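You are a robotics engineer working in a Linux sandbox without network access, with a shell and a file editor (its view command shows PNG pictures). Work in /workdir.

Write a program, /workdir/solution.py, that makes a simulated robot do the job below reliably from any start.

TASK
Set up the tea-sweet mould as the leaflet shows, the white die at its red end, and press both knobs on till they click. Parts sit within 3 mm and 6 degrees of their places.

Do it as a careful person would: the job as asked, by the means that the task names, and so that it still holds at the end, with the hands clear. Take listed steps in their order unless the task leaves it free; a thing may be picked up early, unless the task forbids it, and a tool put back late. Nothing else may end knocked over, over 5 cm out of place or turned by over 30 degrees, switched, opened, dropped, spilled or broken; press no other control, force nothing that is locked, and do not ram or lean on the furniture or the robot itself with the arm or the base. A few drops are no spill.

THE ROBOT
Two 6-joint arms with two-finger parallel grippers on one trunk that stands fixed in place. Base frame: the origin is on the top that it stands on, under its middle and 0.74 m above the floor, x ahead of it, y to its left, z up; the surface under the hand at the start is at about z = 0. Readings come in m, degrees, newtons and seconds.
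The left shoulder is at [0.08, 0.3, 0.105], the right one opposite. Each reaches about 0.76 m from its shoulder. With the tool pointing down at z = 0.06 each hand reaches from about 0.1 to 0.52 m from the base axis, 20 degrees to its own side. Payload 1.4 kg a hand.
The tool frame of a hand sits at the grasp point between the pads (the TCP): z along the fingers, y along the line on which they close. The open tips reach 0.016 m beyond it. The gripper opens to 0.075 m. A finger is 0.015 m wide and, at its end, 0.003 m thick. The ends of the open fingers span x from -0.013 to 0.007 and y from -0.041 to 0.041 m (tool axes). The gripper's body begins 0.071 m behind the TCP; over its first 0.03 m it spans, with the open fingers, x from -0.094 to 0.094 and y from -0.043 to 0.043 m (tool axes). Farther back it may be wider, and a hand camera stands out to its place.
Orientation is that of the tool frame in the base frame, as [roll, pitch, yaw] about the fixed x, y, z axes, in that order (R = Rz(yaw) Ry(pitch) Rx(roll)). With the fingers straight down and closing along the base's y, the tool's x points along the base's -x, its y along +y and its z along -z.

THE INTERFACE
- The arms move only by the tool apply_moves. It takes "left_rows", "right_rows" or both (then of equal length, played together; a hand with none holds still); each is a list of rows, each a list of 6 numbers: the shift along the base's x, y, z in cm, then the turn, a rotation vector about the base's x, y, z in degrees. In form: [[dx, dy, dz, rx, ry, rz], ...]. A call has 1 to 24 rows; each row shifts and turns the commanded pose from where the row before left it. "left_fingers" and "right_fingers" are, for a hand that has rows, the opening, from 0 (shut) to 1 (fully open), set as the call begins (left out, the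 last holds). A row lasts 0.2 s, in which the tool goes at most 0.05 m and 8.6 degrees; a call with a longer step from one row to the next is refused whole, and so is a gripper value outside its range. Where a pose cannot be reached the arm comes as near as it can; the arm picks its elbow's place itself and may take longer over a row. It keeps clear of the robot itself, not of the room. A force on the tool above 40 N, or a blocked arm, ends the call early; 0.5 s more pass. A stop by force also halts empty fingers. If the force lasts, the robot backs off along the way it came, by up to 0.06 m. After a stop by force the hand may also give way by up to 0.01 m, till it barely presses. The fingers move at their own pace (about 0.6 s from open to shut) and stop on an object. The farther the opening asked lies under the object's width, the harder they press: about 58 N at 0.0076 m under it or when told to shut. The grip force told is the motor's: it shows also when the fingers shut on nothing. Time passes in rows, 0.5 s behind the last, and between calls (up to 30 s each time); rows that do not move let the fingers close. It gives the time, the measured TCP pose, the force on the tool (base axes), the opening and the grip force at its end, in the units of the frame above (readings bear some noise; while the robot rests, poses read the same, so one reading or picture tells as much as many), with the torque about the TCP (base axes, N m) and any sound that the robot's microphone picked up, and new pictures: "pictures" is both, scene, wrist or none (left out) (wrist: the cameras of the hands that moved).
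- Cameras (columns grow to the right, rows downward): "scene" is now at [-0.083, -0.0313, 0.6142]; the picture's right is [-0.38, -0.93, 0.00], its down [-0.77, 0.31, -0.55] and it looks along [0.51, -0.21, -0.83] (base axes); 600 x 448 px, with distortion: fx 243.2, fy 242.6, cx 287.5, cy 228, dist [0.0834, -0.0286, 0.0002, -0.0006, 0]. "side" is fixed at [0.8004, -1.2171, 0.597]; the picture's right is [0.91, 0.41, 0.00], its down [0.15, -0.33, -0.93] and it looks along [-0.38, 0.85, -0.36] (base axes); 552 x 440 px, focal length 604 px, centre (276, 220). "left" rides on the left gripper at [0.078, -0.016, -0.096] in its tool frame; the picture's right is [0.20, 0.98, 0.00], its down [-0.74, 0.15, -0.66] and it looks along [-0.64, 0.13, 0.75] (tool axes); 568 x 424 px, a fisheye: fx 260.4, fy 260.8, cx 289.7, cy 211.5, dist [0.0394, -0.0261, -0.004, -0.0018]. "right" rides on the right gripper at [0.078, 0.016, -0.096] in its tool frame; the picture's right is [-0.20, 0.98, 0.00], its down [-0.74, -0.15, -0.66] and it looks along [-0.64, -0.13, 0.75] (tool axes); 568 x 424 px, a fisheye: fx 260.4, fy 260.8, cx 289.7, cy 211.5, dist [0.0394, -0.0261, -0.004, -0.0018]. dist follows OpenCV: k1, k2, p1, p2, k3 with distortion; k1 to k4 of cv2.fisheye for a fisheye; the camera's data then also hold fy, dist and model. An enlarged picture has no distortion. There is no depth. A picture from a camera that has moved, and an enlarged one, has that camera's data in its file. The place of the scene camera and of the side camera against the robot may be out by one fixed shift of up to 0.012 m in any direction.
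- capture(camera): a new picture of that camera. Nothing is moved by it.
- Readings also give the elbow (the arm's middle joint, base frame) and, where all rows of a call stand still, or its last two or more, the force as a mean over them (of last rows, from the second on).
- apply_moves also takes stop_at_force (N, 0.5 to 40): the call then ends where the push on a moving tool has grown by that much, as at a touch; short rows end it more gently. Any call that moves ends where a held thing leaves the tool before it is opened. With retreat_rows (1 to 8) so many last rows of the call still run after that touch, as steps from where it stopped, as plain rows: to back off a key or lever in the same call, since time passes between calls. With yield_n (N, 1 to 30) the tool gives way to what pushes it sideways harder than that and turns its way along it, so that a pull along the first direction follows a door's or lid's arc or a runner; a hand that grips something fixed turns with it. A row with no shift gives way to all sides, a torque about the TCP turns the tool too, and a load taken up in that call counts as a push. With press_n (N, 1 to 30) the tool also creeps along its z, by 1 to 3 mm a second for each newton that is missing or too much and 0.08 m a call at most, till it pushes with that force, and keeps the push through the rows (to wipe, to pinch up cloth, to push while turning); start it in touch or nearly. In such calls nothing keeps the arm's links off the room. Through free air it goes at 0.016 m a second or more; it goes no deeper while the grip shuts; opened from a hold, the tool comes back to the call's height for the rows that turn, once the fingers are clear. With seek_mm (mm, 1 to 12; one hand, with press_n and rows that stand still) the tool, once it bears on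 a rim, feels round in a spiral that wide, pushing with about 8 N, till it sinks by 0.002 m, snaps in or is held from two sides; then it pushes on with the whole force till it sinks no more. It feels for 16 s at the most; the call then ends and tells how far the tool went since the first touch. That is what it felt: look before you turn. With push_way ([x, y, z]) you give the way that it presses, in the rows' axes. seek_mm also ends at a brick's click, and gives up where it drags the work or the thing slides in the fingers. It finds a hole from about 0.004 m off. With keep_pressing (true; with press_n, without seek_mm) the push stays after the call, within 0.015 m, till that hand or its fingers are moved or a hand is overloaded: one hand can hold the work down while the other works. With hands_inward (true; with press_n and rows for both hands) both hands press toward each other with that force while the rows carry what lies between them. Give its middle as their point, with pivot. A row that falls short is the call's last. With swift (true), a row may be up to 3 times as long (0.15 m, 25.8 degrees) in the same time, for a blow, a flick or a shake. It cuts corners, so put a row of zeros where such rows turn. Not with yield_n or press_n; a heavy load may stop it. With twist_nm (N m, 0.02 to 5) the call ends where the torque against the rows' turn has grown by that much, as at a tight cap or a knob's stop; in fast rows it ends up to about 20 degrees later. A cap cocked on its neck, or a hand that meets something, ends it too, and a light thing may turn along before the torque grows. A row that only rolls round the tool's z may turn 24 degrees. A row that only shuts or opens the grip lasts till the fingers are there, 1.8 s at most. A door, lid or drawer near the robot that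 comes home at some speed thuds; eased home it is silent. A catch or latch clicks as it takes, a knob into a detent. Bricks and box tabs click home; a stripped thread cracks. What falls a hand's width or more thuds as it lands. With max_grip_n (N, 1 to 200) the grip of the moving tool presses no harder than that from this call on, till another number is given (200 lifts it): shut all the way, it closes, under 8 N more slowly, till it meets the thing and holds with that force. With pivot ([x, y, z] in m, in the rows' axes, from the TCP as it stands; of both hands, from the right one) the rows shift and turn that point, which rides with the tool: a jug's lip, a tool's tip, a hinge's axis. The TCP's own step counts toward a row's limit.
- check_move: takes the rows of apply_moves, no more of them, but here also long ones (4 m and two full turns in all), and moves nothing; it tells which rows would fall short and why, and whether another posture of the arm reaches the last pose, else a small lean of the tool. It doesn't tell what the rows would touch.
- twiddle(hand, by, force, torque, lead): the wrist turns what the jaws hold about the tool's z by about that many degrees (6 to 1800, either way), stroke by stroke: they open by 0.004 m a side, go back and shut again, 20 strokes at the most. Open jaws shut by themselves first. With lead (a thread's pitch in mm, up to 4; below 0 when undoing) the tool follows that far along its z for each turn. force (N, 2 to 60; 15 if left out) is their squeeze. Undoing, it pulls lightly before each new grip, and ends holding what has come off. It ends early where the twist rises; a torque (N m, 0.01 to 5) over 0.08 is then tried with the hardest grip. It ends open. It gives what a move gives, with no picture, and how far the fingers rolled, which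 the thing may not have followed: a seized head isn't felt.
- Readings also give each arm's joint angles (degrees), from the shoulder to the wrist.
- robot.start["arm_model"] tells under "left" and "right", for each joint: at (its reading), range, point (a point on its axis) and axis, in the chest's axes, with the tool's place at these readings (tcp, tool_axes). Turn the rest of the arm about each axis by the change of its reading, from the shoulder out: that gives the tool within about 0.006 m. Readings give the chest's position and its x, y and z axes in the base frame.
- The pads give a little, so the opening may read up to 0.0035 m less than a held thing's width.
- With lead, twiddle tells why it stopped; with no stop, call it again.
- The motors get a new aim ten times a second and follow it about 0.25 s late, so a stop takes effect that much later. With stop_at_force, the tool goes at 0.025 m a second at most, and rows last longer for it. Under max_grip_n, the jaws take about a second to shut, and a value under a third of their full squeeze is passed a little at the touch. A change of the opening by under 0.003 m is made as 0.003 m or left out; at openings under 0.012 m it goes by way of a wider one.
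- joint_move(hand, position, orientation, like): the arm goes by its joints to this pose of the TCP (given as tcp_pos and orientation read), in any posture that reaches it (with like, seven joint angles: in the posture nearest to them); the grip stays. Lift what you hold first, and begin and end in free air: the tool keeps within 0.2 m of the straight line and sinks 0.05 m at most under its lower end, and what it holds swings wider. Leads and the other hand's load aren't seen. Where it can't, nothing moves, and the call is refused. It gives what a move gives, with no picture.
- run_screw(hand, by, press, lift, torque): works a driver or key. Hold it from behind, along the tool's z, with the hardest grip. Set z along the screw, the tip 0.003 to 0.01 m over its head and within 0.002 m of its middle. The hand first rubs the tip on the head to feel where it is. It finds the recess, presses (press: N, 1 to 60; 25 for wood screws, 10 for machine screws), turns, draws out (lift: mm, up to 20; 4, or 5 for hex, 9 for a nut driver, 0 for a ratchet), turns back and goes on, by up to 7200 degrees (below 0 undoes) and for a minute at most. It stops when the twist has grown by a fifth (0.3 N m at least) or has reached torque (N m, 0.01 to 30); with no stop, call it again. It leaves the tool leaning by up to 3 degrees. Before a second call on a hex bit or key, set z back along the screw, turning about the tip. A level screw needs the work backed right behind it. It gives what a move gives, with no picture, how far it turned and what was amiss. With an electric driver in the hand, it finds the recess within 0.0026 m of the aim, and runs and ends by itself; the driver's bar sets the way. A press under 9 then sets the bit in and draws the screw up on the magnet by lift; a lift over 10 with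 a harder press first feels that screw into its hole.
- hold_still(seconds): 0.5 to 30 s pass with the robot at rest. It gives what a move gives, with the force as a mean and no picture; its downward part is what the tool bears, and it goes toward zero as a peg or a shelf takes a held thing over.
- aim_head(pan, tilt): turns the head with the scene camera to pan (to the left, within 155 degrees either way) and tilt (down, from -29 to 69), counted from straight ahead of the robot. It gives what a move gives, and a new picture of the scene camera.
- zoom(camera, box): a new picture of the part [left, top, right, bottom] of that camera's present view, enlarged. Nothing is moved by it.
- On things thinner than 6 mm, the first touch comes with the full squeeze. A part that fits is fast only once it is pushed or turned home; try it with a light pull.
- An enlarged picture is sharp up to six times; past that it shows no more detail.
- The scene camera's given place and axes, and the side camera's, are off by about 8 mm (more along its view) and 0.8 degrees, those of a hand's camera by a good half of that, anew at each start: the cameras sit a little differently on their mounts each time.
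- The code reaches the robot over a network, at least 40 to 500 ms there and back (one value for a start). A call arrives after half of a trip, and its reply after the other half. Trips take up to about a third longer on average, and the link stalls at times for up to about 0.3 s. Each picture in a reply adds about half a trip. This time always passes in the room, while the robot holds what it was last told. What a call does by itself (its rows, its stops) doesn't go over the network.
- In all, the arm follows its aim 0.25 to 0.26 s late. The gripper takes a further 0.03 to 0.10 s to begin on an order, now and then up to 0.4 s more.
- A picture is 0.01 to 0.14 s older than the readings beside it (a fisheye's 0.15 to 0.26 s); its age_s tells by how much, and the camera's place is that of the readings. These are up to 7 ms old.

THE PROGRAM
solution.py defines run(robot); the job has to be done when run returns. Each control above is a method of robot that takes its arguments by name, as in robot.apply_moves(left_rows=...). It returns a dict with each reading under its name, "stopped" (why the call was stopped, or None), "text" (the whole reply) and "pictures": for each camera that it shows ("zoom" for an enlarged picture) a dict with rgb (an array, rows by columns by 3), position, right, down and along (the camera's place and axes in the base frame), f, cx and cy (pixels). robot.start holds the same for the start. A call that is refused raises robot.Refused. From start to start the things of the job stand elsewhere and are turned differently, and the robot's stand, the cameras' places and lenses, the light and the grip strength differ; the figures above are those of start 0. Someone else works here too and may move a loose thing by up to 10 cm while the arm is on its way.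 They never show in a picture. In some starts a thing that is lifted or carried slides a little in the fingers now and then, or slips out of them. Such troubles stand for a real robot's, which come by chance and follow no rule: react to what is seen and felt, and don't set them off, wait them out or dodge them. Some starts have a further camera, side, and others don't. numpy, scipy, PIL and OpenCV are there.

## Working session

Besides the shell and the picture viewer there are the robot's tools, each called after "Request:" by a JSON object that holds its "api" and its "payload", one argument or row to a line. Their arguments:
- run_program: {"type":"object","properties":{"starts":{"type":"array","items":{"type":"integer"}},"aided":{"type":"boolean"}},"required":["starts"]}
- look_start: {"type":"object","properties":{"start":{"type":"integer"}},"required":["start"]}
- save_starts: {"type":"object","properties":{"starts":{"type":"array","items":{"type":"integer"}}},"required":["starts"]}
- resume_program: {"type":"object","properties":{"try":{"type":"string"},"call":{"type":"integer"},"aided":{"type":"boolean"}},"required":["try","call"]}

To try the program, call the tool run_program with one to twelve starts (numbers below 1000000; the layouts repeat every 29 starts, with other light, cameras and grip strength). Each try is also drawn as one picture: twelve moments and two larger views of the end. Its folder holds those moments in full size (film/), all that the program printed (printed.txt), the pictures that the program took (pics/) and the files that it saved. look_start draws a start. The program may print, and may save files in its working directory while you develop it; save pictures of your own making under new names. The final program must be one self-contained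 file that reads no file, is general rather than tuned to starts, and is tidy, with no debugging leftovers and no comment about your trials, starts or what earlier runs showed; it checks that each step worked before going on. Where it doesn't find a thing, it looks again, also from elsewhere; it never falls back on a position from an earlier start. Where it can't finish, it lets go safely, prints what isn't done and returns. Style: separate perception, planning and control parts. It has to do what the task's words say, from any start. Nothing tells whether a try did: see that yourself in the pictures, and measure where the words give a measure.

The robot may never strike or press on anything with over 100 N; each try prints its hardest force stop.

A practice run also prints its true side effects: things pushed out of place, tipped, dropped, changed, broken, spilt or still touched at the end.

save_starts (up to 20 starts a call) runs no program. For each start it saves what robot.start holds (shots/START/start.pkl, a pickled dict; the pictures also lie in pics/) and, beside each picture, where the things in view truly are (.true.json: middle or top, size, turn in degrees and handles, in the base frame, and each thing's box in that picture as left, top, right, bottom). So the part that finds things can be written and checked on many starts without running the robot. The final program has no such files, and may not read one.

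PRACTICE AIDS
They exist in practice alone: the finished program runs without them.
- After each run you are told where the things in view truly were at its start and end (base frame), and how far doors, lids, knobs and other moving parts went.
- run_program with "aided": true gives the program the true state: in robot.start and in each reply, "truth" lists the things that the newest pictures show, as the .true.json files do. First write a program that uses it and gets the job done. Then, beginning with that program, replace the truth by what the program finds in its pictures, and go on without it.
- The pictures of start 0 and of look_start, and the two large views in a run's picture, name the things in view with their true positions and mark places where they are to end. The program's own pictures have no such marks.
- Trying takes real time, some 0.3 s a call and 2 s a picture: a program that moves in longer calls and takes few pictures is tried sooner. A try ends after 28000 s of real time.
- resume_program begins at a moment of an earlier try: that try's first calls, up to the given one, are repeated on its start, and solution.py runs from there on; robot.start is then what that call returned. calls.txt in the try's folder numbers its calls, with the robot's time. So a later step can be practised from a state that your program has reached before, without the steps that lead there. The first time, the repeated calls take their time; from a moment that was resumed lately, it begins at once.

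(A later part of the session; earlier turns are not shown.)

```bash
cd /workdir && cat src/e_eyes.py
```

```text
@dataclass
class Sighting:
    """A fitted shape as a camera saw it, for the calibration."""
    q: np.ndarray
    T: np.ndarray
    weights: np.ndarray

    @classmethod
    def of(cls, q, view, fit, shift_noise, turn_noise):
        axes = np.kron(np.eye(2), fit.T[:3, :3])
        spread = np.linalg.inv(axes.T @ fit.information @ axes + np.eye(6)) + np.diag(spreads(shift_noise, turn_noise) ** 2)
        return cls(q, inv(view.T) @ fit.T, np.linalg.cholesky(np.linalg.inv(spread)).T)

    def miss(self, T):
        return self.weights @ untwist(inv(self.T) @ T)


def spreads(mm, degrees):
    return np.r_[np.ones(3) * mm * MM, np.ones(3) * degrees * DEG]


MOUNT_SPREAD = spreads((3, 3, 5), 0.45)
SCENE_SPREAD = spreads((9, 9, 12), 0.8)
STAND_SPREAD = spreads((9, 5, 4), (0.5, 1.0, 0.4))
JOINT_SPREAD = np.radians((0.6, 0.5, 0.6, 3, 1.5, 3.5))
ON_TABLE = spreads((20, 20, 0.4), (0.4, 0.4, 12))       # how freely a resting part is fitted
ON_MOULD = spreads((20, 20, 5), (0.7, 0.7, 12))
FAR_REACHES = (10, 7, 5, 3, 2, 1.2, 0.8, 0.8)


def calibrate(model, moulds, fingers, guess, guess_spread):
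    """Sets the model's errors so that they explain the sightings. Gives the mould's pose."""
    foot = pose(p=model.kinematics.foot)

    def adopt(x):
        model.offsets, model.mount_error = x[:6] * JOINT_SPREAD, twist(x[6:12] * MOUNT_SPREAD)
        model.stand = foot @ twist(x[12:18] * STAND_SPREAD) @ inv(foot)
        along, across, yaw = x[18:] * guess_spread
        return guess @ flat_pose(along, across, 0, yaw)

    def misses(x):
        mould = adopt(x)
        tool = inv(model.given_mount @ model.mount_error)
        return np.concatenate([x] + [seen.miss(inv(model.camera(seen.q)) @ mould) for seen in moulds]
                              + [seen.miss(tool) for seen in fingers])

    start = least_squares(misses, np.zeros(21), xtol=1e-4).x
    return adopt(least_squares(misses, start, loss="soft_l1", f_scale=2, xtol=1e-4).x)


@dataclass
class Find:
    score: float
    T: np.ndarray


def groundings(kind, view, T):
    """The pose moved along the line of sight until the part stands on the table and in a tray, the likelier first."""
    beside = apply(T, kind.probes(apply(inv(T), view.eye))[1])
    pixels = view.project(beside)
    weights = np.exp(-beside[:, 2] / (10 * MM)) * view.shows(pixels)
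    on_table = view.lookup(view.share("table"), pixels) @ weights > 0.35 * weights.sum()
    floors = [0.0] if kind is BOARD else [0.0, TRAY_FLOOR] if on_table else [TRAY_FLOOR, 0.0]
    ray = (T[:3, 3] - view.eye) / (T[2, 3] - view.eye[2])
    return [pose(T[:3, :3], view.eye + ray * (floor + kind.depth(T) - view.eye[2])) for floor in floors]


def rated(kind, views, T, spread):
    fit = (fit_plank if kind is BOARD else fit_pose)(kind, views, T, spread)
    colour = max(colour_match(kind, view, fit.T)[0] for view in views)
    return Find(np.sqrt(colour * fit.matched / max(fit.shown, 50)), fit.T)


def distinct(finds, kind):
    """The best of each group of finds that lie in one place, best first."""
    kept = []
    for find in sorted(finds, key=lambda find: -find.score):
        if all(kind.solid.distance(apply(inv(other.T) @ find.T, kind.skin * 0.6)).min() > 0 for other in kept):
            kept.append(find)
    return kept


def best_fit(shape, views, starts, spread, prior, axes=None, reaches=FAR_REACHES):
    return max((fit_pose(shape, views, start, spread, prior, axes, reaches) for start in starts), key=lambda fit: fit.quality)


def fit_plank(plank, views, guess, spread, axes=None, starts=None):
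    """Fits the mould or the board. Their holes repeat, so a poor fit is tried again one hole further."""
    fit = best_fit(plank, views, starts or [guess], spread, guess, axes)
    if fit.good(100, 0.93):
        return fit
    return best_fit(plank, views, [fit.T @ flat_pose(x * MM, 0) for x in (0, -42, -21, 21, 42)], spread, guess, axes)


def fit_leaflet(view, starts):
    """The leaflet's pose, if one of these starts leads to it."""
    fits = [fit_pose(LEAFLET, [view], T, spreads((40, 40, 3), (0.5, 0.5, 8)), reaches=(30, 25, 20, 14, 10, 7, 5)) for T in starts]
    dbg("leaflet", [], [], [round(fit.quality, 2) for fit in fits]) #DBG
    best = max(fits, key=lambda fit: fit.quality, default=None)
    return levelled(best.T) if best and best.quality > 0.55 else None


class Eyes:
    """Takes the pictures and keeps the world up to date."""

    GOOD, SURE = 0.6, 0.85      # scores of finds
    CLOSE = 0.25                # from this near, a part's size tells how far off it is

    def __init__(self, robot, world):
        self.robot, self.world = robot, world
        self.tints = {}
        self.scene_error = np.eye(4)
        self.table = self.bare = None
        self.decoys = []        # kinds and poses that did not stand up to a closer look
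        self.ready = False      # whether the head's camera is registered

    # ----- pictures -----

    def picture(self, camera, T=None, bodies=()):
        picture = self.robot.capture(camera=camera)["pictures"][camera]
        view = View(picture, camera_pose(picture) @ self.scene_error if T is None else T)
        view.hide(bodies)
        self.tints[camera] = view.balance(self.tints.get(camera))
        return view

    def enlarged(self, camera, view, points):
        pixels = view.project(points)
        middle, half = (pixels.max(0) + pixels.min(0)) / 2, np.maximum(np.ptp(pixels, axis=0) / 2, 45)
        middle = np.clip(middle, 45, view.size - 45)
        box = np.r_[np.maximum(middle - half, 0), np.minimum(middle + half, view.size)]
        zoom = View(self.robot.zoom(camera=camera, box=[int(side) for side in box])["pictures"]["zoom"], view.T)
        zoom.table = view.table
        return zoom

    @staticmethod
    def hand_bodies(arm, sides=(-1, 1)):
        return [apply(arm.tool, body) for body in Hand(arm.opening).bodies(sides)]

    def hand_view(self, arm):
        return self.picture(arm.hand, arm.model.camera(arm.q), self.hand_bodies(arm))

    def hand_views(self, arm, points):
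        """The hand camera's picture, and the part of it around these points enlarged."""
        view = self.hand_view(arm)
        return [view, self.enlarged(arm.hand, view, points)]

    def in_front(self, view, T, but=()):
        """The bodies of the known things that may hide something at T."""
        bodies = [body for part in self.world.parts if part not in but for body in part.bodies()
                  if part.kind is not BOARD and gap(part.T, view.T) < gap(T, view.T)]
        return bodies + [apply(self.world.leaflet, LEAFLET.solid.vertices)]

    def refine(self, kind, views, T):
        """Fits a part that rests near T, and rates the result."""
        if self.world.floor_at(T[:3, 3]):
            return rated(kind, views, T, ON_MOULD)
        likely, *others = groundings(kind, views[0], T)
        find = rated(kind, views, likely, ON_TABLE)
        if others and find.score < self.SURE and gap(T, views[0].T) < self.CLOSE:
            other = rated(kind, views, others[0], ON_TABLE)
            find = other if other.score > find.score + 0.07 else find
        return find

    # ----- the head's camera -----

    def find_table(self, view):
        """Outlines the table, a rectangle around the bare patches that come near the robot, and notes where it is bare."""
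        grid = np.stack(np.meshgrid(np.arange(-0.1, 1.0, 0.005), np.arange(-0.9, 0.9, 0.005), 0.0), -1)[:, :, 0]
        pixels = view.project(grid)
        bare = ((view.lookup(view.share("table"), pixels) > 0.4) & view.shows(pixels)).astype(np.uint8)
        patches = cv2.morphologyEx(bare, cv2.MORPH_OPEN, np.ones((7, 7)))
        labels = cv2.connectedComponents(patches)[1]
        near = cv2.findNonZero(np.isin(labels, labels[(np.linalg.norm(grid, axis=2) < 0.35) & (patches > 0)]).astype(np.uint8))
        top = cv2.fillConvexPoly(np.zeros_like(bare), cv2.boxPoints(cv2.minAreaRect(near)).round().astype(np.int32), 1)
        self.table = ConvexHull(grid[patches & top > 0][:, :2]).equations
        self.bare = grid[cv2.distanceTransform(cv2.morphologyEx(bare & top, cv2.MORPH_CLOSE, np.ones((2, 2))), cv2.DIST_L2, 3) > 8]

    def on_table(self, points):
        return (points[:, :2] @ self.table[:, :2].T + self.table[:, 2]).max(1) < -8 * MM

    def find_leaflet(self, view):
        return fit_leaflet(view, [T for _, T in search(LEAFLET, view, self.on_table, 0.0)[:5]])

    def hiding_places(self):
        """Places all over the table, those first around which the head's camera sees the least bare table."""
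        grid = np.array(list(itertools.product(np.arange(0.1, 0.9, 0.12), np.arange(-0.76, 0.8, 0.12), [0.0])))
        grid = grid[self.on_table(grid)]
        return sorted(grid, key=lambda place: (np.linalg.norm(self.bare - place, axis=1) < 0.08).sum())

    def find_fixtures(self):
        """Finds the mould and the leaflet in the head's picture."""
        view = self.picture("scene")
        self.find_table(view)
        moulds, self.world.leaflet = search(MOULD, view, self.on_table, 0.0), self.find_leaflet(view)
        if not moulds or self.world.leaflet is None:
            return False
        T = moulds[0][1]
        band = np.array([(x, y, MOULD_TOP) for x in range(150, 220, 4) for y in (-20, 0, 20)]) * MM
        reds = [view.lookup(view.share("red"), view.project(apply(T, band * (end, 1, 1)))).sum() for end in (-1, 1)]
        T = T @ flat_pose(0, 0, 0, np.pi * np.argmax(reds))
        mould = fit_plank(MOULD, [view], T, spreads((30, 30, 8), (1, 1, 5)))
        self.world.move_mould(mould.T)
        dbg("fixtures", [view], [(MOULD, mould.T), (LEAFLET, self.world.leaflet)], mould.matched, mould.shown, reds) #DBG
        return max(reds) > 2 and mould.good(100, 0.4)

    def register_scene(self):
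        """Corrects the head camera's place, so that it sees the mould where the hand's camera did."""
        view = self.picture("scene")
        mould = self.world.mould
        zoom = self.enlarged("scene", view, apply(mould, MOULD.solid.vertices * 1.25))
        starts = turned_guesses(MOULD, view, mould, 3) + [mould]
        fit = fit_plank(MOULD, [zoom], mould, SCENE_SPREAD, view.T, starts)
        dbg("register", [zoom], [(MOULD, fit.T)], fit.matched, fit.shown, untwist(inv(view.T) @ mould @ inv(fit.T) @ view.T) * S6) #DBG
        if fit.good(150, 0.7):
            self.scene_error = self.scene_error @ inv(view.T) @ mould @ inv(fit.T) @ view.T
        self.ready = True

    def find_mould_again(self, wide):
        """Follows the mould if it has been moved."""
        old, assembly = self.world.mould, self.world.assembly()
        zoom = self.enlarged("scene", wide, apply(old, MOULD.solid.vertices * 1.5))
        fit = fit_plank(assembly, [zoom], old, ON_TABLE)
        if not fit.good(150, 0.75):
            hits = [T @ flat_pose(0, 0, 0, np.pi * (T[:3, 0] @ old[:3, 0] < 0))
                    for kind in (MOULD, BOARD) for _, T in search(kind, wide, self.on_table, 0.0)[:2]]
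            fit = fit_plank(assembly, [zoom], old, ON_TABLE * (3, 3, 1, 1, 1, 1), starts=[fit.T, *map(levelled, hits)])
        dbg("mould again", [zoom], [(assembly, fit.T)], fit.matched, fit.shown, untwist(inv(old) @ fit.T) * S6) #DBG
        if fit.good(150, 0.6) and np.linalg.norm(untwist(inv(old) @ fit.T) / spreads(5, 1.5)) > 1:
            self.world.move_mould(fit.T)

    def find_obstacles_again(self, wide):
        leaflet = fit_leaflet(wide, [self.world.leaflet])
        leaflet = self.find_leaflet(wide) if leaflet is None else leaflet
        if leaflet is not None:
            self.world.leaflet = leaflet
        starts = [flat_pose(x * MM, y * MM) for x in (-14, 0, 14) for y in (-14, 0, 14)]
        mast = best_fit(MAST, [wide], starts, spreads((15, 15, 1), 0.5), np.eye(4), reaches=FAR_REACHES[:4])
        dbg("mast", [], [], mast.matched, mast.shown, mast.quality, mast.T[:3, 3] * 1000) #DBG
        if mast.good(35, 0.6):
            self.world.mast = levelled(mast.T)

    def survey(self):
        """Looks over the table from the head for the loose parts whose places are unknown."""
        wide = self.picture("scene")
        self.find_table(wide)
        self.find_mould_again(wide)
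        self.find_obstacles_again(wide)
        corners = np.array(list(itertools.product((-0.2, 0.2), (-0.2, 0.2), (0.0, 0.04))))
        tiles = [self.enlarged("scene", wide, corners + (x, y, 0)) for x in (0.26, 0.6) for y in (-0.45, -0.12, 0.2)]
        self.find_missing(lambda kind: [wide] if kind is BOARD else tiles)
        dbg("survey", tiles, [(p.kind, p.T) for p in self.world.parts if p.T is not None] + [(LEAFLET, self.world.leaflet)]) #DBG

    def find_missing(self, views_for, bodies=()):
        for kind in (BOARD, STICK, KNOB, *DIES):
            missing = [part for part in self.world.loose(kind) if part.T is None]
            if missing:
                finds = self.finds(kind, views_for(kind), self.on_table, bodies)
                dbg("finds " + kind.name, [], [], [(round(f.score, 2), *(f.T[:3, 3] * 1000).round().tolist(), round(f.T[2, 2])) for f in finds[:3]]) #DBG
                for part, find in zip(missing, finds):
                    if find.score > self.GOOD:
                        part.T = self.at_rest(kind, find.T)

    def finds(self, kind, views, allowed, bodies=(), but=()):
        """Parts of this kind in these pictures, other than the known ones."""
        known = [body for part in self.world.parts if part not in but and part.kind.colour == kind.colour
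                 for body in part.bodies()]
        finds = []
        for view in views:
            view.hide([*bodies, *known, apply(self.world.leaflet, LEAFLET.solid.vertices)])
            for floor in self.world.floors():
                hits = search(kind, view, lambda points: allowed(points) & (self.world.floor_at(points) == floor),
                              floor or TRAY_FLOOR / 2, kind.rests)
                for _, T in hits[:6]:
                    find = self.refine(kind, [view], T)
                    find.score -= (find.T[2, 2] < 0.5) * (0.07 if gap(T, view.T) < self.CLOSE else 0.15)
                    find.score -= 0.12 * sum(decoy is kind and gap(place, find.T) < 0.03 for decoy, place in self.decoys)
                    finds.append(find)
        return distinct([find for find in finds if self.on_table(find.T[None, :3, 3])[0]], kind)

    def doubt(self, part, T):
        """Forgets a part's place, and trusts finds there less from now on."""
        self.decoys.append((part.kind, T))
        part.T = None

    # ----- the hands' cameras -----

    def sight_mould(self, arm, moulds, fingers):
        """Adds what this hand's camera now shows of the mould and of the fingers to the calibration's lists."""
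        view, assembly = self.hand_view(arm), self.world.assembly()
        guess, spread = self.world.mould, spreads((20, 20, 15), 5)
        fit = fit_plank(assembly, [view], guess, spread, view.T)
        if not fit.good(100, 0.85):
            fit = fit_plank(assembly, [view], guess, spread, view.T, turned_guesses(MOULD, view, guess, 11, 6))
        dbg("calibration", [view], [(assembly, fit.T)], fit.matched, fit.shown, untwist(inv(guess) @ fit.T) * S6) #DBG
        if fit.good(100, 0.78):
            moulds.append(Sighting.of(arm.q, view, fit, 1.0, 0.2))
        view.hide([])
        fit = fit_pose(Hand(arm.opening), [view], arm.tool, MOUNT_SPREAD, axes=view.T)
        if fit.good(60, 0.7):
            fingers.append(Sighting.of(arm.q, view, fit, 0.4, 0.3))

    def look_around(self, arm):
        """Looks from the hand for the loose parts whose places are unknown."""
        view = self.hand_view(arm)
        self.find_missing(lambda kind: [view], self.hand_bodies(arm))
        dbg("around", [view], [(p.kind, p.T) for p in self.world.loose() if p.T is not None]) #DBG

    def look_at(self, arm, part):
        """Measures a loose part, and its neighbours, from the hand. Tells whether it is there."""
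        view, hand, kind = self.hand_view(arm), self.hand_bodies(arm), part.kind
        place = part.T[:3, 3]
        for other in self.world.loose():
            if other is part or other.T is not None and np.linalg.norm(other.T[:3, 3] - place) < 0.16:
                self.track(view, hand, other, other is part)
        if part.T is None:
            dbg("lost " + kind.name, [view], []) #DBG
            return False
        views = [view, self.enlarged(arm.hand, view, apply(part.T, kind.solid.vertices * 1.3))]
        for each in views:
            each.hide(hand + self.in_front(view, part.T, [part]))
        find = self.refine(kind, views, part.T)
        if find.score < self.SURE:
            others = [self.refine(kind, views, T) for T in self.other_rests(part, views[1])]
            find = max([find] + others, key=lambda find: find.score + 0.08 * find.T[2, 2])
        part.T = self.at_rest(kind, find.T)
        if find.score < 0.4:
            self.doubt(part, part.T)
        dbg("look " + kind.name, views, [(kind, find.T)], find.score, find.T[:3, 3] * 1000, (find.T[:3, 3] - place) * 1000, round(find.T[2, 2], 2)) #DBG
        return part.T is not None

    @staticmethod
    def other_rests(part, view):
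        """The likeliest pose of the part if it rests otherwise than is thought."""
        def near(points):
            return np.linalg.norm(points[:, :2] - part.T[:2, 3], axis=1) < 20 * MM

        floor = part.T[2, 3] - part.kind.depth(part.T)
        others = [rest for rest in part.kind.rests if abs(rest[2, 2] - part.T[2, 2]) > 0.5]
        return [T for _, T in search(part.kind, view, near, floor, others)[:1]]

    @staticmethod
    def at_rest(kind, T):
        rest = min(kind.rests, key=lambda rest: abs(rest[2, 2] - T[2, 2]))
        return flat_pose(*T[:3, 3], 0.0 if kind.round and rest[2, 2] > 0.5 else yaw_of(T)) @ pose(rest)

    def track(self, view, hand, part, needed):
        """Follows a loose part in this view, also if it has been moved."""
        def near(points):
            return np.linalg.norm(points[:, :2] - last[:2, 3], axis=1) < 0.15

        view.hide(hand + self.in_front(view, part.T, [part]))
        if not needed and view.shows(view.project(apply(part.T, part.kind.skin))).mean() < 0.9:
            return
        last, find = part.T, self.refine(part.kind, [view], part.T)
        if find.score < 0.7:
            finds = self.finds(part.kind, [view], near, hand, [part])
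            dbg("track " + part.kind.name, [], [], find.score, [(round(f.score, 2), round(gap(f.T, last) * 1000)) for f in finds[:2]]) #DBG
            find = max([find] + finds, key=lambda find: find.score - 0.5 * gap(find.T, last))
        if find.score > self.GOOD - 0.1 * needed:
            part.T = self.at_rest(part.kind, find.T)
        elif needed:
            self.doubt(part, last)

    def fit_load(self, arm, views):
        """Measures how the held part sits in the fingers."""
        kind, hold = arm.load.part.kind, arm.load.hold
        camera_side = arm.model.given_mount[1, 3]
        bodies = self.hand_bodies(arm, [np.sign(camera_side)] if abs(camera_side) > kind.width / 2 else [])
        for other, T in self.world.assembly().pieces if kind is not BOARD else ():
            body = apply(self.world.mould @ T, other.solid.vertices)
            if other.round and np.linalg.norm(body.mean(0) - views[0].eye) < gap(arm.held, views[0].T) - 10 * MM:
                bodies.append(body)
        for view in views:
            view.hide(bodies)
        fit = fit_pose(kind, views, arm.held, spreads((3, 0.6, 3), (0.6, 2, 0.6)), axes=arm.tool, reaches=FAR_REACHES[2:])
        if not fit.good(60, 0.8):
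            slides = itertools.product((-6 * MM, 0, 6 * MM), (0, 6 * MM, 12 * MM), (-12 * DEG, 0, 12 * DEG))
            starts = [arm.tool @ pose(rot(Y * turn), (x, 0, z)) @ inv(hold) for x, z, turn in slides]
            slid = best_fit(kind, views, starts, spreads((10, 0.6, 10), (1, 15, 1)), arm.held, arm.tool, FAR_REACHES[1:])
            dbg("slid?", [], [], (fit.matched, fit.shown), (slid.matched, slid.shown), fit.quality, slid.quality, untwist(inv(arm.tool) @ slid.T @ hold) * S6) #DBG
            fit = slid if slid.quality > fit.quality + 0.12 else fit
        return fit

    def fit_mould(self, arm, views, guess, spread, bodies):
        """Measures the mould as this hand's camera sees it; `bodies` hide some of it."""
        assembly, axes = self.world.assembly(), pose(p=arm.tool[:3, 3])
        for view in views:
            view.hide(self.hand_bodies(arm) + bodies)
        fit = fit_pose(assembly, views, guess, spread, axes=axes, reaches=FAR_REACHES[2:])
        if not fit.good(0, 0.75):
            moved = fit_plank(assembly, views, guess, spreads((15, 15, 4), (1, 1, 4)), axes)
            dbg("mould moved?", [], [], (fit.matched, fit.shown), (moved.matched, moved.shown), untwist(inv(guess) @ moved.T) * S6) #DBG
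            fit = moved if moved.matched > 80 and moved.quality > fit.quality + 0.08 else fit
        return fit

    def inspect(self, arm, mould, spread):
        """Measures the held part and the mould in the same pictures. Gives the mould's fit."""
        kind = arm.load.part.kind
        around = np.array(list(itertools.product((-0.03, 0.03), (-0.03, 0.03), (-0.035, 0.02))))
        views = self.hand_views(arm, arm.held[:3, 3] + around)
        load = self.fit_load(arm, views)
        base = self.fit_mould(arm, views, mould, spread, [apply(load.T, kind.solid.vertices)])
        dbg("inspect " + kind.name, views, [(self.world.assembly(), base.T), (kind, load.T)], (load.matched, load.shown), untwist(inv(arm.tool) @ load.T @ arm.load.hold) * S6, (base.matched, base.shown), untwist(inv(mould) @ base.T) * S6, unhide=True) #DBG
        if not load.good(40, 0.4):
            raise Mishap(f"the {kind.name} cannot be made out in the fingers")
        arm.load.hold = inv(load.T) @ arm.tool
        return base

    def check(self, arm, kind, seat, mould):
        """Measures a part that should lie at `seat` in the mould's frame. Gives its pose there, or None."""
        views = self.hand_views(arm, apply(mould @ seat, kind.solid.vertices * 1.6))
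        base = self.fit_mould(arm, views, mould, spreads(3, 1), [apply(mould @ seat, kind.solid.vertices)])
        for view in views:
            view.hide(self.hand_bodies(arm))
        shape = Group([(kind, np.eye(4))], [(other, inv(seat) @ T) for other, T in self.world.assembly().pieces])
        T = base.T @ seat
        fit = fit_pose(shape, views, T, spreads(1.5, 1), reaches=FAR_REACHES[3:])
        if not fit.good(40, 0.6):
            starts = [T @ flat_pose(x * MM, 0, z * MM) for x in (-5, 0, 5) for z in (0, 5, 10)]
            other = best_fit(shape, views, starts, spreads(6, 6), T, reaches=FAR_REACHES[1:])
            dbg("misplaced?", [], [], (fit.matched, fit.shown), (other.matched, other.shown), untwist(inv(T) @ other.T) * S6) #DBG
            fit = other if other.quality > fit.quality + 0.2 else fit
        dbg("check " + kind.name, views, [(self.world.assembly(), base.T), (shape, fit.T)], (fit.matched, fit.shown), (base.matched, base.shown), untwist(inv(T) @ fit.T) * S6, colour_match(kind, views[1], fit.T), unhide=True) #DBG
        if base.good(100, 0.7):
            self.world.move_mould(base.T)
        if fit.good(40, 0.45):
            return inv(base.T) @ fit.T
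        return seat if colour_match(kind, views[1], T)[0] > 0.3 else None
```

```bash
cd /workdir && cat src/a_geometry.py src/c_shapes.py
```

```text
import itertools
from contextlib import contextmanager
from dataclasses import dataclass, replace

import cv2
import numpy as np
from scipy.optimize import least_squares
from scipy.spatial import ConvexHull

# =====================================================================================================
# Geometry (metres and radians; a pose is a 4 x 4 matrix)
# =====================================================================================================

MM = 0.001
DEG = np.pi / 180
X, Y, UP = np.eye(3)


def unit(v):
    v = np.asarray(v, float)
    return v / np.maximum(np.linalg.norm(v, axis=-1, keepdims=True), 1e-12)


def rot(vector):
    return cv2.Rodrigues(np.asarray(vector, float))[0]


def rotvec(R):
    return cv2.Rodrigues(np.ascontiguousarray(R[:3, :3]))[0].ravel()


def pose(R=None, p=(0, 0, 0)):
    T = np.eye(4)
    if R is not None:
        T[:3, :3] = R
    T[:3, 3] = p
    return T


def flat_pose(x, y, z=0.0, yaw=0.0):
    return pose(rot(UP * yaw), (x, y, z))


def inv(T):
    return pose(T[:3, :3].T, -T[:3, :3].T @ T[:3, 3])


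def apply(T, points):
    return np.asarray(points, float) @ T[:3, :3].T + T[:3, 3]


def twist(xi):
    """The pose for a shift xi[:3] and a rotation vector xi[3:]."""
    return pose(rot(xi[3:]), xi[:3])


def untwist(T):
    return np.r_[T[:3, 3], rotvec(T)]


def shifted(T, shift):
    return pose(T[:3, :3], T[:3, 3] + shift)


def gap(A, B):
    """The distance between the origins of two poses."""
    return np.linalg.norm(A[:3, 3] - B[:3, 3])


def angle_between(A, B):
    return np.linalg.norm(rotvec(inv(A) @ B))


def alike(A, B, distance, angle):
    return gap(A, B) < distance and angle_between(A, B) < angle


def levelled(T):
    return flat_pose(T[0, 3], T[1, 3], 0, yaw_of(T))


def camera_pose(picture):
    return pose(rot(rotvec(np.array([picture["right"], picture["down"], picture["along"]]).T)), picture["position"])


def yaw_of(T):
    return np.arctan2(T[1, 0], T[0, 0])


def wrap(angle, period=2 * np.pi):
    return (angle + period / 2) % period - period / 2


def from_euler(degrees):
    roll, pitch, yaw = np.radians(degrees)
    return rot(UP * yaw) @ rot(Y * pitch) @ rot(X * roll)


def to_euler(R):
    return np.degrees([np.arctan2(R[2, 1], R[2, 2]), np.arcsin(np.clip(-R[2, 0], -1, 1)), yaw_of(R)])


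class Box:
    def __init__(self, size, centre=(0, 0, 0)):
        self.half, self.centre = np.array(size) * MM / 2, np.array(centre) * MM
        self.vertices = self.centre + self.half * list(itertools.product((-1, 1), repeat=3))

    def distance(self, points):
        d = abs(points - self.centre) - self.half
        return np.linalg.norm(np.maximum(d, 0), axis=-1) + np.minimum(d.max(-1), 0)


class Cylinder:
    """An upright turned body, from (radius, height) pairs. Distances are to the plain cylinder around it."""

    def __init__(self, *profile):
        radii, heights = np.array(profile).T * MM
        self.half, self.centre = np.array((radii.max(), np.ptp(heights) / 2)), UP * (heights.max() + heights.min()) / 2
        self.vertices = np.vstack([circle((0, 0, z), radius, 48)[0] for radius, z in profile])

    def distance(self, points):
        p = points - self.centre
        d = np.stack([np.hypot(p[..., 0], p[..., 1]), abs(p[..., 2])], -1) - self.half
        return np.linalg.norm(np.maximum(d, 0), axis=-1) + np.minimum(d.max(-1), 0)


class Hull:
    def __init__(self, vertices):
        self.vertices = np.array(vertices) * MM
        self.planes = ConvexHull(self.vertices).equations

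    def distance(self, points):
        return (points @ self.planes[:, :3].T + self.planes[:, 3]).max(-1)


def line(a, b, count):
    """Points and tangents of a straight edge that is given in mm."""
    a, b = np.array(a) * MM, np.array(b) * MM
    return a + (np.arange(count)[:, None] + 0.5) / count * (b - a), np.tile(unit(b - a), (count, 1))


def circle(centre, radius, count):
    """Points and tangents of a level rim that is given in mm."""
    a = (np.arange(count) + 0.5) / count * 2 * np.pi
    return (centre + radius * np.c_[np.cos(a), np.sin(a), 0 * a]) * MM, np.c_[-np.sin(a), np.cos(a), 0 * a]


def joined(edges):
    return tuple(map(np.vstack, zip(*edges)))


def outline(vertices, eye, count):
    """Points and tangents along the silhouette of a convex body, clockwise as the eye sees it."""
    rays = vertices - eye
    along = unit(unit(rays).mean(0))
    right = unit(np.cross(along, X if abs(along[0]) < 0.9 else Y))
    flat = rays @ np.c_[right, np.cross(along, right)] / np.maximum(rays @ along, 1e-3)[:, None]
    ring = cv2.convexHull((flat * 1000).astype(np.float32), returnPoints=False).ravel()
    corners = vertices[np.r_[ring, ring[0]]]
    run = np.r_[0, np.cumsum(np.linalg.norm(np.diff(unit(corners - eye), axis=0), axis=1))]
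    at = (np.arange(count) + 0.5) / count * run[-1]
    points = np.stack([np.interp(at, run, column) for column in corners.T], -1)
    return points, unit(np.diff(corners, axis=0)[np.searchsorted(run, at) - 1])


def skin(vertices, spacing):
    """Points that cover the surface of a convex body."""
    points = []
    for corners in vertices[ConvexHull(vertices).simplices]:
        n = int(np.ptp(corners, axis=0).max() / spacing * 2) + 1
        points.append(np.array([(i, j, n - i - j) for i in range(n + 1) for j in range(n + 1 - i)]) @ corners / n)
    points = np.vstack([vertices] + points)
    return points[np.unique(np.round(points / spacing), axis=0, return_index=True)[1]]


# =====================================================================================================
# The parts, as the leaflet shows them, and the hand (sizes in mm)
# =====================================================================================================

DIE_ORDER = ("white", "yellow", "green", "pink", "blue", "black")
SOCKETS = (-105, -63, -21, 21, 63, 105)
GROOVES = (-135, 135)
PEGS = (-160, 160)
MOULD_TOP, SOCKET_DEPTH, GROOVE_DEPTH, PEG_TOP = 28, 11, 6, 76
TRAY_FLOOR = 7 * MM
ON_SIDE = rot(X * np.pi / 2)


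class Kind:
    """A convex part with its origin in its middle. It may rest in any of the attitudes `rests`."""

    solid_colour = True

    def __init__(self, name, colour, solid, rests=(np.eye(3),)):
        self.name, self.colour, self.solid, self.rests = name, colour, solid, rests
        self.round = isinstance(solid, Cylinder)
        self.width = np.ptp(solid.vertices[:, 1])
        self.skin = skin(solid.vertices, max(7 * MM, self.width / 6))
        self.turns = [flat_pose(0, 0, 0, yaw) for yaw in np.radians(np.arange(0, 360, 15 if self.round else 180))]

    def depth(self, R):
        """How far the part reaches below its origin in this attitude."""
        return -(self.solid.vertices @ R[2, :3]).min()

    def edges(self, eye):
        return outline(self.solid.vertices, eye, 90)

    def probes(self, eye):
        """Points that show the part's colour, and points just beside it that do not."""
        points, tangents = outline(self.solid.vertices, eye, 28)
        outward = unit(np.cross(tangents, points - eye))
        return np.vstack([points - outward * 3 * MM, points[::2] * 0.4]), points + outward * 4 * MM


class Bar(Kind):
    """A glossy square bar. A face that is seen at a glancing angle only mirrors what lies around it."""

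    def edges(self, eye):
        half, corners = self.solid.half, self.solid.vertices
        seen = (abs(eye) - half) / np.linalg.norm(eye) > 0.2
        return outline(corners[((corners * eye > 0) & seen).any(1) | ~seen.any()], eye, 90)


class Die(Kind):
    """A flower die. Its flower is on its upper face, which has a sharp rim."""

    FACE = 18.85

    def __init__(self, colour):
        solid = Cylinder((13, -self.FACE), (14, 1.4 - self.FACE), (14, self.FACE - 2.8), (12, self.FACE))
        super().__init__(colour + " die", colour, solid, (np.eye(3), ON_SIDE))

    def edges(self, eye):
        points, tangents = circle((0, 0, self.FACE), 12, 44)
        near = (points[:, :2] @ unit(eye[:2]) > 2 * MM) & (eye[2] > (self.FACE + 8) * MM)
        return joined([super().edges(eye), (points[near], tangents[near])])


class Plank(Kind):
    """A long piece of wood that is known by its top face and the holes in it."""

    solid_colour = False

    def __init__(self, name, colour, solid, holes):
        super().__init__(name, colour, solid)
        self.holes = holes
        self.x, self.y = solid.half[:2] / MM
        self.bottom, self.top = solid.vertices[[0, -1], 2] / MM

    def long_edges(self, y):
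        return [line((-self.x, y, self.top), (self.x, y, self.top), 56)]

    def edge_list(self, eye):
        x, y = self.x, self.y
        edges = [circle((at, 0, self.top), radius, int(12 + radius)) for at, radius in self.holes]
        for s in (-1, 1):
            edges += self.long_edges(s * y) + [line((s * x, -y, self.top), (s * x, y, self.top), 14)]
            if s * eye[1] > (y + 25) * MM:
                edges.append(line((-x, s * y, self.bottom), (x, s * y, self.bottom), 36))
            if s * eye[0] > (x + 25) * MM:
                edges.append(line((s * x, -y, self.bottom), (s * x, y, self.bottom), 10))
        return edges

    def edges(self, eye):
        return joined(self.edge_list(eye))

    def probes(self, eye):
        x, y = self.x - 18, self.y - 6
        inside = [line((-x, s * y, self.top), (x, s * y, self.top), 16)[0] for s in (-1, 1)]
        points, tangents = outline(self.solid.vertices, eye, 48)
        return np.vstack(inside), points + unit(np.cross(tangents, points - eye)) * 7 * MM


class Mould(Plank):
    """The base. Its origin is on the table, and its red end is at -x."""

    def __init__(self):
        super().__init__("mould", "mould wood", Box((380.3, 79.8, 25.2), (0, 0, MOULD_TOP - 12.6)),
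                         [(at, 14.36) for at in SOCKETS])

    def long_edges(self, y):
        spans = ((-self.x, -144, 8), (-126, 126, 40), (144, self.x, 8))
        return [line((a, y, self.top), (b, y, self.top), count) for a, b, count in spans]

    def edge_list(self, eye):
        across = [at + side for at in GROOVES for side in (-8.8, 8.8)] + [15.7 - self.x]
        return super().edge_list(eye) + [line((x, -self.y, self.top), (x, self.y, self.top), 14) for x in across]


class Leaflet(Kind):
    """The leaflet on its stand. Its origin is the middle of its lower edge, and it leans towards +y."""

    FACE = np.array([(-210, 0, 1), (210, 0, 1), (210, 149, 264), (-210, 149, 264)])

    def __init__(self):
        super().__init__("leaflet", "white", Hull([*self.FACE, (-210, 193, 0), (210, 193, 0)]))

    def edges(self, eye):
        return outline(self.FACE * MM, eye, 120)

    def probes(self, eye):
        middle = self.FACE.mean(0) * MM
        rim = self.edges(eye)[0][::2] - middle
        return middle + np.vstack([rim * 0.92, rim[::3] * 0.5]), middle + rim * 1.08


class Mast(Kind):
    """The foot of the mast that bears the robot's head. It is known by the dark square block on it."""

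    solid_colour = False
    POLE = Hull(np.vstack([circle((0, 0, 110), 32, 12)[0], circle((0, 0, 80), 32, 12)[0], circle((-160, 0, 550), 20, 12)[0]]) / MM)

    def __init__(self):
        super().__init__("mast", None, Cylinder((50, 0), (50, 80)))

    def edges(self, eye):
        return joined([line((34, -27, 80), (34, 27, 80), 20)] + [line((-27, y, 80), (27, y, 80), 20) for y in (-34, 34)])


MAST = Mast()
MOULD = Mould()
LEAFLET = Leaflet()
PEG = Kind("peg", "brass", Cylinder((6, MOULD_TOP), (6, PEG_TOP - 3), (4, PEG_TOP)))
BOARD = Plank("board", "light wood", Box((356, 54, 20)), [(at, 15.2) for at in SOCKETS] + [(at, 6.5) for at in PEGS])
STICK = Bar("stick", "rosewood", Box((120, 16, 22)), (np.eye(3), ON_SIDE))
KNOB = Kind("knob", "rosewood", Cylinder((13, -13), (13, 8.5), (10.85, 11.3), (9.15, 13)), (np.eye(3), ON_SIDE))
DIES = [Die(colour) for colour in DIE_ORDER]


class Group:
    """Pieces, each a kind and its pose, as one shape. They hide each other, and `screens` hide them too."""

    solid_colour = False
    SIGHT = np.array([1.5, 3, 5, 8, 12, 17, 23, 30, 38, 47, 58, 70, 85]) * MM

    def __init__(self, pieces, screens=()):
        self.pieces, self.screens = pieces, screens
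        self.known = []

    def edges(self, eye):
        for near, edges in self.known:
            if np.linalg.norm(near - eye) < 4 * MM:
                return edges
        self.known.append((eye, joined(self.free_edges(piece, eye) for piece in self.pieces)))
        return self.known[-1][1]

    def free_edges(self, piece, eye):
        kind, T = piece
        points, tangents = kind.edges(apply(inv(T), eye))
        points, tangents = apply(T, points), tangents @ T[:3, :3].T
        for other in (*self.pieces, *self.screens):
            if other is not piece:
                sight = points[:, None] + unit(eye - points)[:, None] * self.SIGHT[:, None]
                free = (other[0].solid.distance(apply(inv(other[1]), sight)) > 0.4 * MM + 0.03 * self.SIGHT).all(1)
                points, tangents = points[free], tangents[free]
        return points, tangents


MAX_OPENING = 75 * MM


class Hand:
    """The gripper at a given opening, in the tool frame."""

    solid_colour = False
    PAD = 10 * MM       # how far beyond the tool's origin a part is gripped
    TIP = np.array([(7, 0, 16), (-5.5, 0, 16), (7, 2.6, 16), (-5.5, 2.6, 16),
                    (7, 0, -12), (7, 7, -12), (-29, 0, -12), (-29, 7, -12)]) * MM
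    ROOT = np.array([(7, 0, -12), (7, 7, -12), (-29, 0, -12), (-29, 7, -12), (-54, 1, -39), (-54, 19, -39),
                     (7, 2, -52), (7, 25, -52), (-54, 2, -52), (-54, 25, -52)]) * MM
    SLIDE = Box((102, 28, 19), (-43, 14, -61.5)).vertices
    PALM = Box((102, 96, 26), (-43, 0, -76)).vertices
    MOTOR = Cylinder((32, -188), (32, -88)).vertices - X * 44.5 * MM
    CAMERA = Box((30, 56, 30), (91, 0, -108)).vertices
    BRACKET = Box((90, 40, 24), (35, 0, -116)).vertices
    RIDGES = (((6.1, 2.2, 14), (6.1, 6.3, -9)), ((6.3, 7.5, -14), (6.4, 15.8, -34)),
              ((-5.5, -0.6, 14), (-27.2, 0.1, -10)), ((-30.5, 0.4, -14), (-46.9, 1.6, -32)))
    FINGER_SKIN = np.vstack([skin(TIP, 4 * MM), skin(ROOT, 7 * MM), skin(SLIDE, 16 * MM)])
    BODY_SKIN = np.vstack([skin(body, 16 * MM) for body in (PALM, MOTOR, CAMERA, BRACKET)])

    def __init__(self, opening):
        self.opening = opening

    def on_side(self, points, side):
        return (points + Y * self.opening / 2) * (1, side, 1)

    def bodies(self, sides=(-1, 1)):
        """The convex pieces that the hand's camera sees, with the fingers on these sides."""
        return ([self.on_side(piece, side) for piece in (self.TIP, self.ROOT) for side in sides]
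                + [self.on_side(self.SLIDE, side) for side in (-1, 1)] + [self.PALM])

    def skin(self):
        return np.vstack([self.on_side(self.FINGER_SKIN, side) for side in (-1, 1)] + [self.BODY_SKIN])

    def edges(self, eye):
        points, tangents = joined(line(a, b, 11) for a, b in self.RIDGES)
        return np.vstack([self.on_side(points, side) for side in (-1, 1)]), np.vstack([tangents * (1, -1, 1), tangents])


@dataclass
class Step:
    kind: Kind
    seat: np.ndarray    # the part's final pose in the mould's frame
    entry: float        # how far above its seat it first meets its hole or peg
    title: str


def leaflet_steps():
    def step(kind, along, bottom, entry, title, yaw=0.0):
        return Step(kind, flat_pose(along * MM, 0, bottom * MM + kind.depth(np.eye(3)), yaw), entry * MM, title)

    ends = ("red", "plain")
    board = MOULD_TOP - GROOVE_DEPTH + 22
    return ([step(STICK, at, MOULD_TOP - GROOVE_DEPTH, GROOVE_DEPTH, f"rest stick at the {end} end", np.pi / 2)
             for at, end in zip(GROOVES, ends)]
            + [step(die, at, MOULD_TOP - SOCKET_DEPTH, SOCKET_DEPTH, die.name) for die, at in zip(DIES, SOCKETS)]
            + [step(BOARD, 0, board, PEG_TOP - board, "six-hole board")]
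            + [step(KNOB, at, board + 20, PEG_TOP - board - 20, f"knob at the {end} end") for at, end in zip(PEGS, ends)])


@dataclass(eq=False)
class Part:
    kind: Kind
    T: np.ndarray = None        # where it was last seen; None while it is in a hand or lost
    seat: np.ndarray = None     # its pose in the mould's frame, once it is there

    def bodies(self):
        return [] if self.T is None else [apply(self.T, self.kind.solid.vertices)]


@dataclass
class Load:
    part: Part
    hold: np.ndarray            # the tool's pose in the part's frame


class Mishap(Exception):
    """Something did not go as planned."""


class World:
    """What is known of the table."""

    def __init__(self, steps):
        self.mould = self.leaflet = None
        self.mast = np.eye(4)
        self.parts = [Part(step.kind) for step in steps]

    def move_mould(self, T):
        self.mould = levelled(T)
        for part in self.parts:
            if part.seat is not None:
                part.T = self.mould @ part.seat

    def assembly(self):
        """The mould with all that sits in it, in the mould's frame."""
        return Group([(MOULD, np.eye(4))] + [(PEG, flat_pose(at * MM, 0)) for at in PEGS]
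                     + [(part.kind, part.seat) for part in self.parts if part.seat is not None])

    def floors(self):
        """The heights of the table, the mould and, once it is on, the board."""
        return [0.0, MOULD_TOP * MM] + [part.T[2, 3] + BOARD.top * MM for part in self.seated(BOARD)]

    def floor_at(self, points):
        x, y = abs(apply(inv(self.mould), points).T[:2] / MM)
        level = sum((x < plank.x) & (y < plank.y) for plank in (MOULD, BOARD)[:len(self.floors()) - 1])
        return np.array(self.floors())[level]

    def seated(self, kind):
        return [part for part in self.parts if part.seat is not None and part.kind is kind]

    def loose(self, kind=None):
        return [part for part in self.parts if part.seat is None and kind in (None, part.kind)]
```

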